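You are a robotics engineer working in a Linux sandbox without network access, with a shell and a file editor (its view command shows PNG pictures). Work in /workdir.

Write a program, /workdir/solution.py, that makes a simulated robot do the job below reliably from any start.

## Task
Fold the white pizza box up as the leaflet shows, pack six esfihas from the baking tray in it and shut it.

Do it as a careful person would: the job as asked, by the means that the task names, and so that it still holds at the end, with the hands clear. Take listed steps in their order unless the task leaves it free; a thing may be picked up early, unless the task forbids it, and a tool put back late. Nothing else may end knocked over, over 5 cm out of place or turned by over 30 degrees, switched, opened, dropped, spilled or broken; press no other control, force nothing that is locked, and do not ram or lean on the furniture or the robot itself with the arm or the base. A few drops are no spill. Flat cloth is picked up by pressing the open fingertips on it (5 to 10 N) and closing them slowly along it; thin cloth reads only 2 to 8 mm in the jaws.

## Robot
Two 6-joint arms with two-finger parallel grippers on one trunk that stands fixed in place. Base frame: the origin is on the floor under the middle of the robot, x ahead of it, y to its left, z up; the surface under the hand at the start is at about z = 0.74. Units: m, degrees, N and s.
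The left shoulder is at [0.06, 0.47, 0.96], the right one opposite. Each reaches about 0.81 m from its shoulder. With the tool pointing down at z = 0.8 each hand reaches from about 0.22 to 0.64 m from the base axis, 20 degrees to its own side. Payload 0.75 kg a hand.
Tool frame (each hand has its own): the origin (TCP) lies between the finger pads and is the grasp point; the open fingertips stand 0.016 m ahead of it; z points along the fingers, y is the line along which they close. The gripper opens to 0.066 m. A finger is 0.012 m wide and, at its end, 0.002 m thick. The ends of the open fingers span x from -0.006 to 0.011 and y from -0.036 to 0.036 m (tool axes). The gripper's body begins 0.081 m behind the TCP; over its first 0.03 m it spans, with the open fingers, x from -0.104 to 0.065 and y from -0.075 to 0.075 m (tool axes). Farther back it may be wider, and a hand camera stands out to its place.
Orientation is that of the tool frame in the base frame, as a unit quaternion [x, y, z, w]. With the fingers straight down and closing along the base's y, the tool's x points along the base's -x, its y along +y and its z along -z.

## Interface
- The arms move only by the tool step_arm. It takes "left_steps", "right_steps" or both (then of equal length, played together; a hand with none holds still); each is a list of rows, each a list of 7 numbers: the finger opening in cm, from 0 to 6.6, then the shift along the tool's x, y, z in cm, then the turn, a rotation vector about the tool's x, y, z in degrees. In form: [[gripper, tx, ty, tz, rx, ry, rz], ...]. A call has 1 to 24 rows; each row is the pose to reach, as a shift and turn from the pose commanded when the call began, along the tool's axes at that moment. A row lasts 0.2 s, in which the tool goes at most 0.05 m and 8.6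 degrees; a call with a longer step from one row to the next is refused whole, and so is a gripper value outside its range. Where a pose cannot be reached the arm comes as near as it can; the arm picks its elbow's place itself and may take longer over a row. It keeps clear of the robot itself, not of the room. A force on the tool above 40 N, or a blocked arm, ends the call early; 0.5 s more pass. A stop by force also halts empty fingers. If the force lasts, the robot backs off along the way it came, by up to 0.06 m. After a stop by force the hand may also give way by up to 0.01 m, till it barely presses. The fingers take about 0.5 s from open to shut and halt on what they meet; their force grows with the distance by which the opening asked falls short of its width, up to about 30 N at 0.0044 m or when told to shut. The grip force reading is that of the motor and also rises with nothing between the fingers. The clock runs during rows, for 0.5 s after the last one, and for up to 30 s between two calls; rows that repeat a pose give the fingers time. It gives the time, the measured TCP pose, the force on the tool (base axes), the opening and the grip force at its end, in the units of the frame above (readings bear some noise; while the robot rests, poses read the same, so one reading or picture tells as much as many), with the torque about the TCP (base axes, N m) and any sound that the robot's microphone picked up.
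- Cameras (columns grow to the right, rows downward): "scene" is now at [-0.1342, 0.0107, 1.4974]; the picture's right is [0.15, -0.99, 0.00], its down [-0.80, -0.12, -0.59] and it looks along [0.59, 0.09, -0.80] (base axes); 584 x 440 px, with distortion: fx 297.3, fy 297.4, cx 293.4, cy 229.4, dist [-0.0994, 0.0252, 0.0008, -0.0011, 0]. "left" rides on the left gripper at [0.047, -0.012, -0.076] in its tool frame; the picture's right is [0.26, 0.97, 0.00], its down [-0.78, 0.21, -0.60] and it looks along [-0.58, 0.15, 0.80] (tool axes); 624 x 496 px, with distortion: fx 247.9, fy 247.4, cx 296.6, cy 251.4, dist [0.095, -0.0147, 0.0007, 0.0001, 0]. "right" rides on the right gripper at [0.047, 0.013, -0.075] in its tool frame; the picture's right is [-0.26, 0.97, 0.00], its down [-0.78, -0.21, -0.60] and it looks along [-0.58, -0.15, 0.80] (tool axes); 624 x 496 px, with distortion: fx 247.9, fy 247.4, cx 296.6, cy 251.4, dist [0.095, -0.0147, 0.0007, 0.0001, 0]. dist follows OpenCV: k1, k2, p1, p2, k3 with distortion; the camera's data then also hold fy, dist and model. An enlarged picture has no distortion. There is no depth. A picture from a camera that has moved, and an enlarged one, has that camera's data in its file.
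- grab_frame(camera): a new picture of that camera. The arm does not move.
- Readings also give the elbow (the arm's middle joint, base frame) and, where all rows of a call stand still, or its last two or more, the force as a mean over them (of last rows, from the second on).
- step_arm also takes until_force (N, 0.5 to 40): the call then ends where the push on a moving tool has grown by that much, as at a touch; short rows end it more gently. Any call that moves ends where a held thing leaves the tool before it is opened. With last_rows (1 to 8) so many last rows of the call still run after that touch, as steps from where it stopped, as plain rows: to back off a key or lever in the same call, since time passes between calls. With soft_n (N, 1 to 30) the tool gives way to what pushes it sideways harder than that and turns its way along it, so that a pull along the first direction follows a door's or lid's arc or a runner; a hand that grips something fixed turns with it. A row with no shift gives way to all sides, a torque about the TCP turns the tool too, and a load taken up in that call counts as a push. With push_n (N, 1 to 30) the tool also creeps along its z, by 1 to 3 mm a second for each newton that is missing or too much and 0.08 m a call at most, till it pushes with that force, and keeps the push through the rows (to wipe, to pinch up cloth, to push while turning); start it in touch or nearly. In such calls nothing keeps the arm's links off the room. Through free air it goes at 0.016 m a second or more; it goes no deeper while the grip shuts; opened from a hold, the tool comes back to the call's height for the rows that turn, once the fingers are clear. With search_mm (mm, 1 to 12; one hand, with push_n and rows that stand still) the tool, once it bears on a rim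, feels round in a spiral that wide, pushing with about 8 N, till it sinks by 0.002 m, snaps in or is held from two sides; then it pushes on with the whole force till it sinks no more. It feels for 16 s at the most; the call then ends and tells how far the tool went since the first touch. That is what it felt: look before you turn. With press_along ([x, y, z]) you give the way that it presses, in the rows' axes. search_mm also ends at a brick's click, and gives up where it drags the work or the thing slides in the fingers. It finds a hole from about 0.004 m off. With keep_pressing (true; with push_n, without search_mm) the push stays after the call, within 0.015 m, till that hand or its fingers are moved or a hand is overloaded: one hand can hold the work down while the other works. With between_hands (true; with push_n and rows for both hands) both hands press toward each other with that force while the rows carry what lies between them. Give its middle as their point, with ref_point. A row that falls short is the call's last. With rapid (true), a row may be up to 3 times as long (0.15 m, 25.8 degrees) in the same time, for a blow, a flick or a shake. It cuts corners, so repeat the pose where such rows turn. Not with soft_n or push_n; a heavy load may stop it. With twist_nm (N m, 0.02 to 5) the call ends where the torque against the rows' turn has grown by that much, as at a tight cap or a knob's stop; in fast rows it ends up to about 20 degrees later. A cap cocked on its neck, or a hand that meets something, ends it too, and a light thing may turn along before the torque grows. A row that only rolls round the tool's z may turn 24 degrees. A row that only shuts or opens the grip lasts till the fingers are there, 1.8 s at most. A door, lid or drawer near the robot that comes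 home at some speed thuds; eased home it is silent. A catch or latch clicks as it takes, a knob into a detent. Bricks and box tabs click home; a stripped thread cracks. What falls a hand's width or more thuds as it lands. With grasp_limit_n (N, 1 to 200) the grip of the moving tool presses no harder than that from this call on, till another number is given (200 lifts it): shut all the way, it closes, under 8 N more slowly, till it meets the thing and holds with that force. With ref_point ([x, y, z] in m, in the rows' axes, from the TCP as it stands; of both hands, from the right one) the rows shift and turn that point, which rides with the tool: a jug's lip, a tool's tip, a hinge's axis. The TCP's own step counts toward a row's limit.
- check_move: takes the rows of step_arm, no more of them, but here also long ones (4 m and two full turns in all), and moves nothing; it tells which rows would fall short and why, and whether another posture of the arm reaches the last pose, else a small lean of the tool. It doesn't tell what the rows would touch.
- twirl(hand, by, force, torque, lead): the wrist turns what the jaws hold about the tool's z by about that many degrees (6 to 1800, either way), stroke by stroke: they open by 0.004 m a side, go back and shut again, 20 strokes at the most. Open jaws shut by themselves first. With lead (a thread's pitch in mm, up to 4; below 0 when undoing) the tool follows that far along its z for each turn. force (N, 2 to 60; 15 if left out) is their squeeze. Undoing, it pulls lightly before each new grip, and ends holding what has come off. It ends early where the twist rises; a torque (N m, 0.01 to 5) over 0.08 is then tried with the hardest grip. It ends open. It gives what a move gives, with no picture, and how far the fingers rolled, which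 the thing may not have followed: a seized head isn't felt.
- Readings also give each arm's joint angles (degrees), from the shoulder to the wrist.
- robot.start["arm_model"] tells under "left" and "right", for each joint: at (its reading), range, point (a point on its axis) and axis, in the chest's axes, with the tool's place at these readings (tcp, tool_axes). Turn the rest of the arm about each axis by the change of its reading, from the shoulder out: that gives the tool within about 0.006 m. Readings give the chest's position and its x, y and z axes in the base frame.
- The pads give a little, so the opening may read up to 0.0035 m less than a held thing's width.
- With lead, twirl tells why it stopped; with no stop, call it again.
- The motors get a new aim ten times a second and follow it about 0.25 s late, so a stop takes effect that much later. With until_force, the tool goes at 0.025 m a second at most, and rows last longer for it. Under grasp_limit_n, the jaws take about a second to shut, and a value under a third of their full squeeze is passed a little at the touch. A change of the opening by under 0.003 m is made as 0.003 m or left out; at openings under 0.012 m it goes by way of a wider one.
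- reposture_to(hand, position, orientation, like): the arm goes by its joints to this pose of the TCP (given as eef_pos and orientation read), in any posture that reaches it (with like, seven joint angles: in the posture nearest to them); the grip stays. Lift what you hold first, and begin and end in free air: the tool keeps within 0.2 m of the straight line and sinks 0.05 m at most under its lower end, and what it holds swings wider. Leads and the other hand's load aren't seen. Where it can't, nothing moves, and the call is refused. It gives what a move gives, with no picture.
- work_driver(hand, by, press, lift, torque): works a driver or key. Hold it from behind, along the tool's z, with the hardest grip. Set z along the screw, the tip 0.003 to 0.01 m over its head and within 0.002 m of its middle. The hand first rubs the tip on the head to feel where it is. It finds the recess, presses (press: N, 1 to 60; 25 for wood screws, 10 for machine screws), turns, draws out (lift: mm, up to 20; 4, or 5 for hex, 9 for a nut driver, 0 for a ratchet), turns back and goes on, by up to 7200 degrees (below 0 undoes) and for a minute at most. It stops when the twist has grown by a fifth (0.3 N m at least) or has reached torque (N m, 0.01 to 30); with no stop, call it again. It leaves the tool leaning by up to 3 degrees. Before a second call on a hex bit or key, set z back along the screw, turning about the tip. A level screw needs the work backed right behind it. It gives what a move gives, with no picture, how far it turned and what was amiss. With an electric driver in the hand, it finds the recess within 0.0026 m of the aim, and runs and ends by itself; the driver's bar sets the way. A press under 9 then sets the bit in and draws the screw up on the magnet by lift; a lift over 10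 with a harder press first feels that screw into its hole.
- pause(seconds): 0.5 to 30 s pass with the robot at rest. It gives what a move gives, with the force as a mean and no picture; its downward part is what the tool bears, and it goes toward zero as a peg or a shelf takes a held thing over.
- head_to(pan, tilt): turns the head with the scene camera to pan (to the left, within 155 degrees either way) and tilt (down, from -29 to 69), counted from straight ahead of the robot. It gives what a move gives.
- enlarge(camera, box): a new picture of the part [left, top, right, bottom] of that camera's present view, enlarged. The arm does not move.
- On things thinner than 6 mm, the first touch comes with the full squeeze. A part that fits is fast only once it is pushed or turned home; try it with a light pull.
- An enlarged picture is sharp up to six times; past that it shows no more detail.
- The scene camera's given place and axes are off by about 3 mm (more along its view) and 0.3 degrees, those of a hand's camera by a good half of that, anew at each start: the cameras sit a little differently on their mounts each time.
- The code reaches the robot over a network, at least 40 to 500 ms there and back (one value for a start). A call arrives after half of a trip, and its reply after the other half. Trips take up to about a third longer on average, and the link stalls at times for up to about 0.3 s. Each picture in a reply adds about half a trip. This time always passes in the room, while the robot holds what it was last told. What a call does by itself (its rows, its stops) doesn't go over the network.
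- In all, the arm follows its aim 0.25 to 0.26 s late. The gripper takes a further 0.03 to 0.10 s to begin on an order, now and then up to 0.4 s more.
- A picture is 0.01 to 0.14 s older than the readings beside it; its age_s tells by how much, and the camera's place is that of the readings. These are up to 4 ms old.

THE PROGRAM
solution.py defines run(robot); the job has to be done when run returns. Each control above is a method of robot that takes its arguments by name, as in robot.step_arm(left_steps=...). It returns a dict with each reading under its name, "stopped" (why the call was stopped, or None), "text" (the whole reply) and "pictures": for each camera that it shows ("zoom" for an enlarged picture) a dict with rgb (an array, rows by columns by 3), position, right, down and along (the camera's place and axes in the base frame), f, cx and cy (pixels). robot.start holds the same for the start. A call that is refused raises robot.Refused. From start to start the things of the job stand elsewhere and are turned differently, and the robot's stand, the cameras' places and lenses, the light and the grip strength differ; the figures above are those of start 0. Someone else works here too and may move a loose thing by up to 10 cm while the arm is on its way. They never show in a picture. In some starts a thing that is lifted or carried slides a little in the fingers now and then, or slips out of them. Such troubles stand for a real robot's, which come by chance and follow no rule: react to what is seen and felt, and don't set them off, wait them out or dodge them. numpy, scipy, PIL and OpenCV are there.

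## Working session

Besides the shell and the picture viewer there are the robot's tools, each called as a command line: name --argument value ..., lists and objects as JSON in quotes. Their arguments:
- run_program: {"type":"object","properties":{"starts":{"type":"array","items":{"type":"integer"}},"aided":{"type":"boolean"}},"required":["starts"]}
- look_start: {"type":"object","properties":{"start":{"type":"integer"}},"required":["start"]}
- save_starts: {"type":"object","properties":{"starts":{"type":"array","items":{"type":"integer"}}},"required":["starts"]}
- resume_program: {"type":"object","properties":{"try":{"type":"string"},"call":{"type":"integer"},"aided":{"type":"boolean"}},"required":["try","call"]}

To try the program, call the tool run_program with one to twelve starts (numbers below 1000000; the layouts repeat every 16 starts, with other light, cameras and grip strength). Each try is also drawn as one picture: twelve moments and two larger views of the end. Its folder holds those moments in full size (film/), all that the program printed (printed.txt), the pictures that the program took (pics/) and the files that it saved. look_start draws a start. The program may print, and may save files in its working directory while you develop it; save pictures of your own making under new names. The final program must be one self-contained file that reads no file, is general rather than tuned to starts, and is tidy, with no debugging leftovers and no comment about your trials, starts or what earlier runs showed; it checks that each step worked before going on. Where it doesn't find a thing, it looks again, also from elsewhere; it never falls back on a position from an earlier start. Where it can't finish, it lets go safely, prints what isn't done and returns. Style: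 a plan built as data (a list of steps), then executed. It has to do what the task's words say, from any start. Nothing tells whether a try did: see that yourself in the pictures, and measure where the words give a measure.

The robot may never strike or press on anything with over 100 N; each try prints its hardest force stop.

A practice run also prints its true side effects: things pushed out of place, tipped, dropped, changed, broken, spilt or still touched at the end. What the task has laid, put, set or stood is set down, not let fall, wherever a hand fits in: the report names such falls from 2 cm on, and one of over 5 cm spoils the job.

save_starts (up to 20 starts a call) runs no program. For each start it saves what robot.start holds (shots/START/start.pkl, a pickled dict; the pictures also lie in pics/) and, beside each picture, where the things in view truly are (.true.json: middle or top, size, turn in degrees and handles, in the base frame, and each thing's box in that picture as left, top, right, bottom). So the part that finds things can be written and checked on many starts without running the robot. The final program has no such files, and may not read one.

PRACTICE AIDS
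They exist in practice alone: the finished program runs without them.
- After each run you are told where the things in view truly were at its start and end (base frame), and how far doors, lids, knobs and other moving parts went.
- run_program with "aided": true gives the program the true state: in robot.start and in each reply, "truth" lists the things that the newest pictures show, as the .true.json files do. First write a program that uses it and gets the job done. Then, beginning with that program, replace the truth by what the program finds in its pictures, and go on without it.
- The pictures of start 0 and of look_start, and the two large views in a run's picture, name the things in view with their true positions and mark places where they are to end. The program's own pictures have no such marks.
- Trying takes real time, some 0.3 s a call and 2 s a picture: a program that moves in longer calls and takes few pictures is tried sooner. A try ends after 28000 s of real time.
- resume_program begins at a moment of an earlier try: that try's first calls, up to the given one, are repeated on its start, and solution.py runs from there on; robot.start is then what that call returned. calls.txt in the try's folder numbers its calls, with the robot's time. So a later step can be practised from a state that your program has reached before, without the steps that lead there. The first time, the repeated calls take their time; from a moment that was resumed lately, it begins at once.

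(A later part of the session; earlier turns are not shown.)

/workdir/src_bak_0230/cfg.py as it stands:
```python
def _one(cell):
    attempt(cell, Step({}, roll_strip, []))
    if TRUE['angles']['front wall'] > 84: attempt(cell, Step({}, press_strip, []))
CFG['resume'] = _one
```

```bash
cd /workdir; ls src; wc -l src/*.py; cat src/cfg.py
```

```text
a_base.py
b_model.py
c_vision.py
cfg.py
d_arm.py
e_room.py
f_cell.py
g_fold.py
h_move.py
i_pack.py
mk.sh
mock.py
p_plan.py
probe.pkl
queue.txt
t0.py
t1.py
t2.py
t3.py
t4.py
t4.sh
t5.py
t6.py
t7.py
x_cal.py
x_probe.py
z_debug.py
    82 src/a_base.py
   159 src/b_model.py
   249 src/c_vision.py
    28 src/cfg.py
   339 src/d_arm.py
    73 src/e_room.py
   193 src/f_cell.py
   439 src/g_fold.py
    70 src/h_move.py
   205 src/i_pack.py
    29 src/mock.py
    98 src/p_plan.py
    15 src/t0.py
     5 src/t1.py
     2 src/t2.py
    31 src/t3.py
    43 src/t4.py
    26 src/t5.py
    12 src/t6.py
    30 src/t7.py
    20 src/x_cal.py
    16 src/x_probe.py
   127 src/z_debug.py
  2291 total
def aim(cell):
    r=cell.robot; v=View(r.grab_frame(camera='scene')['pictures']['scene']); c=v.project(cell.box.to_world((0,30,60))).astype(int)
    r.enlarge(camera='scene',box=[int(c[0]-80),int(c[1]-65),int(c[0]+80),int(c[1]+55)])
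def st(cell,tag):
    A=TRUE['angles']; p=cell.box.to_box(cell.left.pose().point); q=cell.box.to_box(cell.right.pose().point)
    log('T',tag,'bw %.0f l %.0f f %.0f'%(A['back wall'],A['lid'],A['flap']),'L',fmt(p[1:]),'F',fmt(np.array(cell.left.read('force'))@cell.box.axes),'R',fmt(q[1:]),'F',fmt(np.array(cell.right.read('force'))@cell.box.axes),'box',fmt(TRUE['place']),'' if 'back wall' in TRUE['fresh'] else 'stale')
def exp(cell):
    left, right = cell.left, cell.right
    left.go(lid_sweep(cell.box)[0], cell.choose([cell.box], lid_sweep)[1])
    right.go(on_wall_top(cell, 30).above(60), PLANAR)
    cell.confirm(right, 0.25)
    right.fingers(0)
    box, inward = cell.box, cell.box.axes[:, 1]
    higher = right.touch(on_wall_top(cell, 42), 2)
    right.path([right.goal], inward - 10 * UP)
    left.path(lid_sweep(box)[:-1], step=15); aim(cell)
    def at(a,drag=0): p=behind_lid(box,90,a); return p._replace(point=p.point-drag*inward)
    for pre,tilt,drag in ((66,42,0),(73,29,0),(66,29,8),(60,29,0)):
        log('T ---',pre,tilt,drag)
        left.path([at(56),at(pre)],step=8); st(cell,'pre')
        right.path([on_wall_top(cell, tilt).above(higher)], 2 * inward - 12 * UP); st(cell,'pivot')
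        if drag: left.path([at(pre,drag)],2); st(cell,'drag')
        for a in np.arange(pre+2.5,87,2.5):
            left.path([at(a,drag)], 1, step=6); st(cell,'%.0f'%a)
            if np.linalg.norm(left.read('force'))>20: break
        left.path([at(56)],step=8)
        right.path([on_wall_top(cell, 42).above(higher)], inward - 10 * UP); st(cell,'back')
CFG['resume']=exp
```

```bash
cd /workdir/src; cat a_base.py b_model.py
```

```text
"""Fold a flat pizza box, pack six esfihas in it and shut it.

Lengths are in millimetres and angles in degrees, except where they go to or
come from the robot. The box frame has its origin on the table under the middle
of the base, u across the box (away from the robot) and v toward the lid.

Creases spring back by about two fifths, so each is bent well past its place.
A model of the blank is matched to the camera's pictures before and after every
move, and a step of the plan is repeated until the pictures show it done.
"""
import re
from collections import namedtuple
from contextlib import suppress
from itertools import product

import cv2
import numpy as np
from scipy import ndimage
from scipy.optimize import least_squares
from scipy.spatial import cKDTree
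from scipy.spatial.transform import Rotation

TABLE = 740.0
UP = np.array([0.0, 0.0, 1.0])


class Retry(Exception):
    """A move was broken off; look again and go on from what is seen."""


class Misplaced(Exception):
    """The box has to stand at another place for the next move."""


def expect(holds, otherwise):
    if not holds:
        raise Retry(otherwise)


# ---------------------------------------------------------------- geometry

def unit(v):
    v = np.asarray(v, float)
    return v / (np.linalg.norm(v, axis=-1, keepdims=True) + 1e-12)


def cs(angle):
    """Cosine and sine."""
    return np.array([np.cos(np.radians(angle)), np.sin(np.radians(angle))])


def turn(vector):
    """Rotation matrix of a rotation vector."""
    return Rotation.from_rotvec(vector, degrees=True).as_matrix()


def turn_of(matrix):
    return Rotation.from_matrix(matrix).as_rotvec(degrees=True)


def about(axis, angle):
    """Rotation(s) about the y (1) or z (2) axis."""
    c, s = cs(np.asarray(angle, float))
    i, j = (axis + 1) % 3, (axis + 2) % 3
    R = np.zeros(np.shape(c) + (3, 3))
    R[..., axis, axis] = 1
    R[..., i, i], R[..., i, j], R[..., j, i], R[..., j, j] = c, -s, s, c
    return R


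def frame(along, closing):
    """Tool orientation from the way the fingers point and the line they close on."""
    z = unit(along)
    y = unit(closing - z * np.dot(closing, z))
    return np.column_stack([np.cross(y, z), y, z])


def steps(start, end, size):
    """Values from just after start up to end, no more than size apart."""
    return np.linspace(start, end, int(abs(end - start) / size) + 2)[1:]


# ---------------------------------------------------------------- the blank

CARD = 3.0
SIDE_U, WALL_V, EAR_V, WING_U, FLAP_V = 101.5, 106.5, 103.0, 97.5, 350.5
SIDE, FRONT, TOP, INNER, BACK, LID, WING = 41.8, 42.8, 7.3, 38.9, 43.5, 200.5, 34.0

Panel = namedtuple('Panel', 'parent hinge out outlines')


def mirrored(half):
    return half + [(-u, v) for u, v in reversed(half)]


def blank_panels():
    """The flat blank: each panel's parent, hinge point, outward direction and convex outlines."""
    tab = [(39, -195.5), (40, -198.5), (71, -198.5), (72, -195.5)]
    panels = {
        'base': Panel(None, (0, 0), (0, 1), [mirrored([(SIDE_U, -WALL_V), (SIDE_U, WALL_V)])]),
        'front wall': Panel('base', (0, -WALL_V), (0, -1), [mirrored([(101.3, -149.3), (101.3, -WALL_V)])]),
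        'wall top': Panel('front wall', (0, -149.3), (0, -1), [mirrored([(98, -156.6), (98.5, -149.3)])]),
        'inner wall': Panel('wall top', (0, -156.6), (0, -1),
                            [mirrored([(95.5, -195.5), (98, -156.6)]), tab, [(-u, v) for u, v in tab]]),
        'back wall': Panel('base', (0, WALL_V), (0, 1), [mirrored([(100.5, WALL_V), (100.5, 150)])]),
        'lid': Panel('back wall', (0, 150), (0, 1), [mirrored([(WING_U, 150), (WING_U, FLAP_V)])]),
        'flap': Panel('lid', (0, FLAP_V), (0, 1), [mirrored([(92.5, FLAP_V), (80.5, 385)])]),
    }
    for name, s in (('near', -1), ('far', 1)):
        for part, parent, hinge, out, outline in (
                ('side', 'base', (SIDE_U, 0), (1, 0),
                 [(SIDE_U, -EAR_V), (143.3, -EAR_V), (143.3, EAR_V), (SIDE_U, EAR_V)]),
                ('front ear', name + ' side', (122.5, -EAR_V), (0, -1),
                 [(103.5, -EAR_V), (103.5, -157.7), (131.5, -157.7), (141.5, -137), (141.5, -EAR_V)]),
                ('back ear', name + ' side', (122.5, EAR_V), (0, 1),
                 [(103.5, EAR_V), (141.5, EAR_V), (141.5, 133), (131.5, 152.8), (103.5, 152.8)]),
                ('wing', 'lid', (WING_U, 250), (1, 0),
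                 [(WING_U, 155.5), (104, 157.5), (113, 166), (123, 178), (131.5, 192.5), (131.5, 330),
                  (WING_U, 344)])):
            panels[name + ' ' + part] = Panel(parent, (s * hinge[0], hinge[1]), (s * out[0], out[1]),
                                              [[(s * u, v) for u, v in outline]])
    return panels


PANELS = blank_panels()
NAMES = list(PANELS)


def lineage(name):
    return [name] + lineage(PANELS[name].parent) if name else []


# CARRIES[k, i]: the crease of panel k swings panel i.
CARRIES = np.array([[k in lineage(i) for i in NAMES] for k in NAMES])
LONG = 'back wall', 'lid'  # the creases that swing the whole lid
# How far each crease may have moved between two looks without being worked.
GIVE, FIXED = np.where(np.isin(NAMES, LONG), 1.0, 3.0), np.full(len(NAMES), 0.01)


class Slabs:
    """The panels as convex slabs in the flat blank, with sample points along their edges."""

    def __init__(self):
        planes, white, self.owner, samples = [], [], [], []
        for index, name in enumerate(NAMES):
            creases = [p for n, p in PANELS.items() if p.parent and name in (n, p.parent)]
            for outline in PANELS[name].outlines:
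                corners = np.array([(u, v, CARD / 2) for u, v in outline], float)
                faces = [(0, 0, 1, CARD), (0, 0, -1, 0)]
                plain = [True, True]
                for a, b in zip(corners, np.roll(corners, -1, 0)):
                    along = unit(b - a)
                    out = np.cross(along, UP)
                    out *= np.sign(out @ (a - corners.mean(0)))
                    crease = any(abs(np.dot(a[:2] - p.hinge, p.out)) + abs(np.dot(b[:2] - p.hinge, p.out)) < 0.1
                                 for p in creases)
                    faces.append((*out, out @ a + crease))
                    plain.append(crease)
                    length = np.linalg.norm(b - a)
                    count = int(round(length / 6))
                    samples += [(*(a + along * length * (i + 0.5) / count + out * crease + UP * z), *along, index)
                                for i in range(count) for z in (-CARD / 2, CARD / 2)]
                planes.append(faces + faces[:1] * (9 - len(faces)))
                white.append(plain + plain[:1] * (9 - len(plain)))
                self.owner.append(index)
        self.planes, self.white, samples = np.array(planes, float), np.array(white), np.array(samples)
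        self.points, self.tangents, self.panel = samples[:, :3], samples[:, 3:6], samples[:, 6].astype(int)


SLABS = Slabs()


class Box:
    """Where the box stands (x, y, yaw) and how far each crease is bent."""

    def __init__(self, place, angles=None):
        self.place = np.array(place, float)
        self.angles = np.zeros(len(NAMES)) if angles is None else np.array(angles, float)

    def __getitem__(self, name):
        """A crease's angle, or the sum of several."""
        return self.angles[NAMES.index(name)] if isinstance(name, str) else sum(self[part] for part in name)

    def __setitem__(self, name, angle):
        self.angles[NAMES.index(name)] = angle

    def copy(self):
        return Box(self.place, self.angles)

    def bent(self, angles):
        """A copy with these creases at other angles."""
        return Box(self.place, [angles.get(name, angle) for name, angle in zip(NAMES, self.angles)])

    @property
    def origin(self):
        return np.array([self.place[0], self.place[1], TABLE])

    @property
    def axes(self):
        return about(2, self.place[2])

    def to_world(self, points):
        return self.origin + np.asarray(points, float) @ self.axes.T

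    def to_box(self, points):
        return (points - self.origin) @ self.axes

    def frames(self):
        """Each panel's rotation and shift from the flat blank, and its crease's axis and point."""
        R, t, axes, pivots = [self.axes], [self.origin], [UP], [self.origin]
        for name, angle in zip(NAMES[1:], self.angles[1:]):
            panel = PANELS[name]
            k = NAMES.index(panel.parent)
            axis, hinge = np.array([panel.out[1], -panel.out[0], 0.0]), np.array([*panel.hinge, CARD / 2])
            axes.append(R[k] @ axis)
            pivots.append(R[k] @ hinge + t[k])
            R.append(R[k] @ turn(axis * angle))
            t.append(pivots[-1] - R[-1] @ hinge)
        return np.array(R), np.array(t), np.array(axes), np.array(pivots)

    def rim(self, names=NAMES):
        """Points along the edges of these panels."""
        R, t = self.frames()[:2]
        chosen = np.isin(SLABS.panel, [NAMES.index(n) for n in names])
        panel = SLABS.panel[chosen]
        return np.einsum('nij,nj->ni', R[panel], SLABS.points[chosen]) + t[panel]

    def shows_face(self, eye, rays, frames=None):
        """Which rays from the eye first meet a white face (not a cut edge, not nothing)."""
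        R, t = (a[SLABS.owner] for a in (frames or self.frames())[:2])
        normals = np.einsum('sij,spj->spi', R, SLABS.planes[..., :3])
        gap = SLABS.planes[..., 3] + np.einsum('spi,si->sp', normals, t - eye)
        slope = normals.astype(np.float32) @ rays.T.astype(np.float32) + np.float32(1e-9)
        depth = gap.astype(np.float32)[..., None] / slope
        entering = np.where(slope < 0, depth, np.float32(0))
        first = entering.max(1)
        first[(first >= np.where(slope > 0, depth, np.float32(1e9)).min(1)) | (first <= 0)] = np.inf
        slab, ray = first.argmin(0), np.arange(len(rays))
        return np.isfinite(first[slab, ray]) & SLABS.white[slab, entering[slab, :, ray].argmax(1)]
```

```bash
cd /workdir/src; cat i_pack.py
```

```text
# ---------------------------------------------------------------- packing and shutting

SLOTS = np.array([(32, 63), (-44, 63), (44, 3), (-32, 3), (32, -57), (-44, -57)], float)  # from the lid's end
STEEPEST = 28  # the tilt beyond which the hand's camera would meet a wall
CARRYING = {'right': PLANAR, 'left': BENT}

Carry = namedtuple('Carry', 'arm source target tilt')


def outside_by(box, points):
    """How far points lie outside the box's walls."""
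    return (abs(box.to_box(points)[..., :2]) - (SIDE_U, EAR_V)).max(-1)


def round_esfiha(arm, point, tilt, height, grip=None):
    """The pose with the pads over an esfiha at this point, and the fingertips that high above the table."""
    box, point = arm.cell.box, np.r_[point[:2], TABLE + height + 4 * cs(tilt)[1]]
    azimuth = bearing(point - arm.error[6:9] - SHOULDER[arm.side])
    if arm.side == 'left':
        # In the box there is room for the fingers only beside the rows.
        azimuth += (box.place[2] - 80 - azimuth) * np.interp(outside_by(box, point), (0, 60), (1, 0))
    axes = about(2, azimuth) @ about(1, 180 - tilt)
    return Pose(point + 8 * axes[:, 2] * [1, 1, 0], axes, grip)


def carrying(arm, source, target, tilt):
    """Poses between two points, low over the tray and the base and higher over the walls."""
    points = np.linspace(source, target, int(np.linalg.norm(target - source) / 20) + 2)
    heights = np.interp(abs(outside_by(arm.cell.box, points)), (50, 80), (60, 36))
    return [round_esfiha(arm, point, tilt, height) for point, height in zip(points, heights)]


def plan_carry(arm, source, target):
    """The carry between these points with the least tilt of the hand, if the arm reaches both."""
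    for tilt in range(4, STEEPEST + 1, 4):
        poses = ([round_esfiha(arm, source, tilt, height) for height in (75, 0)] + carrying(arm, source, target, tilt)
                 + [round_esfiha(arm, target, tilt, 0)])
        if arm.margin(*stack(poses), CARRYING[arm.side]) > (0 if tilt == STEEPEST else 4):
            return Carry(arm, source, target, tilt)


def on_wall_top(cell, tilt):
    return cell.right.slanted(cell.box.to_world((0, -98, 49)), tilt)


def behind_lid(box, back, lid, distance=None, off=3):
    """The pose with both fingertips on the lid's outside, or that far off it, for these angles of its creases."""
    along, (cos, sin) = cs(back + lid), cs(np.interp(back + lid, (90, 180), (50, 38)))
    distance = distance or np.interp(back + lid, (90, 150), (185, 125))
    v, z = (WALL_V, CARD / 2) + BACK * cs(back) + distance * along + off * along[::-1] * [1, -1]
    return Pose(box.to_world((0, v, max(z, 8))), box.axes @ frame((0, -sin, -cos), np.array([1.0, 0, 0])), 50)


def lid_sweep(box):
    """Poses that get under the lid's end, swing it up and bring it down till the flap is over the front wall."""
    back, lid = min(87, box['back wall'] - 3), min(56, box['lid'])
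    entry = [behind_lid(box, back, lid, distance, 14) for distance in (235, 192)]
    return ([entry[0].above(100)] + entry
            + [behind_lid(box, angle, lid, off=np.interp(angle, (10, 36), (12, 3))) for angle in steps(back, 90, 11)]
            + [behind_lid(box, 90, angle) for angle in steps(lid, 66, 10)])


def station_room(cell, places, slots):
    """The room at these places for shutting the box, and for the right hand to reach these slots."""
    poses = ([on_wall_top(cell, 42).above(60), on_wall_top(cell, 29)]
             + [round_esfiha(cell.right, cell.box.to_world((*slot, 0)), STEEPEST, 0) for slot in slots])
    skew = abs(bearing(places[:, :2] - SHOULDER['right'][:2]) - 90 - places[:, 2])
    return np.min([cell.margins(cell.right, poses, PLANAR, places), cell.room.for_box(cell.box, places, rises=True),
                   cell.room_for([lid_sweep(cell.box) + [behind_lid(cell.box, 90, 92)]], places), (30 - skew) / 2], 0)


def require_station(cell):
    """Have the box where it can be shut, and where the right hand reaches as many slots as the tray allows."""
    places = cell.free_places()
    first = next((k for k in (0, 2, 4, 5) if station_room(cell, places, SLOTS[k:]).max() > 3), len(SLOTS))
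    cell.require(lambda places: station_room(cell, places, SLOTS[first:]))


def measure_right(cell):
    require_station(cell)
    cell.left.park()
    cell.measure(cell.right, 6)
    cell.right.measured = True


def slot_of(esfiha):
    """The number of the slot in which an esfiha lies, clear of the others; -1 if there is none."""
    distances = np.linalg.norm(SLOTS - esfiha, axis=1)
    return distances.argmin() if distances.min() < 16 and np.sort(distances)[1] > 50 else -1


def holds(count):
    """A test for that many esfihas in their slots; all six may also lie elsewhere, apart and off the walls."""
    def test(cell):
        spread = (len(cell.packed) == len(SLOTS) and abs(np.array(cell.packed) - (0, 4)).max() < 70
                  and not cKDTree(cell.packed).query_pairs(46))
        return spread or sum(slot_of(esfiha) >= 0 for esfiha in cell.packed) >= count
    return test


def carries(cell):
    """The carries that would help, best first.

    The slots are filled from the lid's end. For one beyond its reach, the right hand passes an
    esfiha to the left by way of a nearer slot or of a free spot on the tray.
    """
    def world(point):
        return cell.box.to_world((*point, 14))

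    def can(arm, point):
        return plan_carry(arm, point, point)

    for number, slot in enumerate(SLOTS):
        blocking = [e for e in cell.packed if np.linalg.norm(e - slot) <= 50]
        astray = [e for e in blocking or cell.packed if slot_of(e) < 0]
        if len(blocking) > len(astray) or len(blocking) > 1:
            continue
        passed = [e for e in cell.packed if slot_of(e) > number and not can(cell.right, world(slot))]
        sources = list(map(world, astray + passed)) + sorted(cell.outside, key=lambda e: -e[1])
        for arm, source in product((cell.right, cell.left), sources[:1] if blocking else sources):
            yield plan_carry(arm, source, world(slot))
    for spot, source in product(cell.vacated, cell.outside):
        if can(cell.left, spot) and min(np.linalg.norm(e - spot) for e in cell.outside) > 65:
            yield plan_carry(cell.right, source, spot)


def come_down(arm, pose, depth):
    """Lower the fingers, or what they hold, lightly on the surface under this pose."""
    arm.path([pose.above(25)])
    arm.settle()
    arm.path([pose.above(10)], step=5)
    expect(arm.pose().point[2] < pose.point[2] + 15, 'something is in the way')
    arm.path([pose.above(-depth)], step=4)


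def pick_up(arm, source, tilt):
    """Close the fingers gently round an esfiha; returns where it lies and how high the fingertips are."""
    arm.go(round_esfiha(arm, source, tilt, 75, OPEN), CARRYING[arm.side])
    arm.path([round_esfiha(arm, source, tilt, 36)])
    seen = [e for e in find_esfihas(arm.view(), source, 70) if np.linalg.norm(e - source) < 25]
    expect(seen, 'the esfiha has moved')
    pose = round_esfiha(arm, seen[0], tilt, 4)
    come_down(arm, pose, 3)
    arm.path([pose.above(arm.pose().point[2] - pose.point[2])])
    arm.fingers(0, grasp_limit_n=3.5)
    expect(42 < arm.width < 58, 'the esfiha is not in the fingers')
    return seen[0], 4 + arm.pose().point[2] - pose.point[2]


def set_down(arm, point, tilt, height):
    come_down(arm, round_esfiha(arm, point, tilt, height), 3)
    arm.fingers(arm.width + 9)
    arm.path([arm.goal.above(70)])


def pack_esfiha(cell):
    """Carry one esfiha and set it down; if something is amiss on the way, put it back."""
    carry = next(filter(None, carries(cell)), None)
    if not carry:
        require_station(cell)
    expect(carry, 'no esfiha is seen within reach')
    arm, source, target, tilt = carry
    source, height = pick_up(arm, source, tilt)
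    slot, boxed = cell.box.to_box(target), outside_by(cell.box, target) < 0
    try:
        arm.path(carrying(arm, source, target, tilt), step=25)
        expect(arm.width > 35, 'the esfiha has slipped out')
        expect(not boxed or cell.confirm(arm, 0.18), 'the box has moved')
        set_down(arm, cell.box.to_world(slot) if boxed else target, tilt, height)
    except Retry:
        if arm.width > 35:
            arm.path([pose.above(20) for pose in carrying(arm, arm.pose().point, source, tilt)], step=25)
            set_down(arm, source, tilt, height)
        raise
    if cell.room.at(cell.room.tray, source) < -20:
        cell.vacated.append(source)


def shut_lid(cell):
    """The left hand swings the lid shut; the right holds the box and guides the flap in with its fingers' edge."""
    left, right = cell.left, cell.right
    cell.require(lambda places: station_room(cell, places, []))
    left.go(lid_sweep(cell.box)[0], cell.choose([cell.box], lid_sweep)[1])
    right.go(on_wall_top(cell, 30).above(60), PLANAR)
    expect(cell.confirm(right, 0.25), 'the box has moved')
    right.fingers(0)
    box, inward = cell.box, cell.box.axes[:, 1]
    higher = right.touch(on_wall_top(cell, 42), 2)
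    expect(abs(higher) < 6, 'the right hand has missed the wall top')
    right.path([right.goal], inward - 10 * UP)
    cell.focus = Crease(cell, 'near side', -20, 1)
    cell.outcomes = [{'back wall': 88, 'lid': 93, 'flap': 86}, {'back wall': 48, 'lid': 47}]
    sweep = lid_sweep(box)
    left.path(sweep, step=15)
    right.path([on_wall_top(cell, 29).above(higher)], 2 * inward - 12 * UP)
    left.path([behind_lid(box, 90, angle) for angle in (72, 78, 84, 88)], 2, step=6)
    right.move(right.goal.point + 15 * UP - 10 * inward)
    right.move(right.goal.point + 25 * UP - 110 * inward, step=30)
    if left.pose().point[2] < TABLE + 64:
        left.path([behind_lid(box, 90, 92)], 9)
        left.path([left.goal.above(100)])
    else:
        left.path(sweep[:2:-1][:8], step=15)
```

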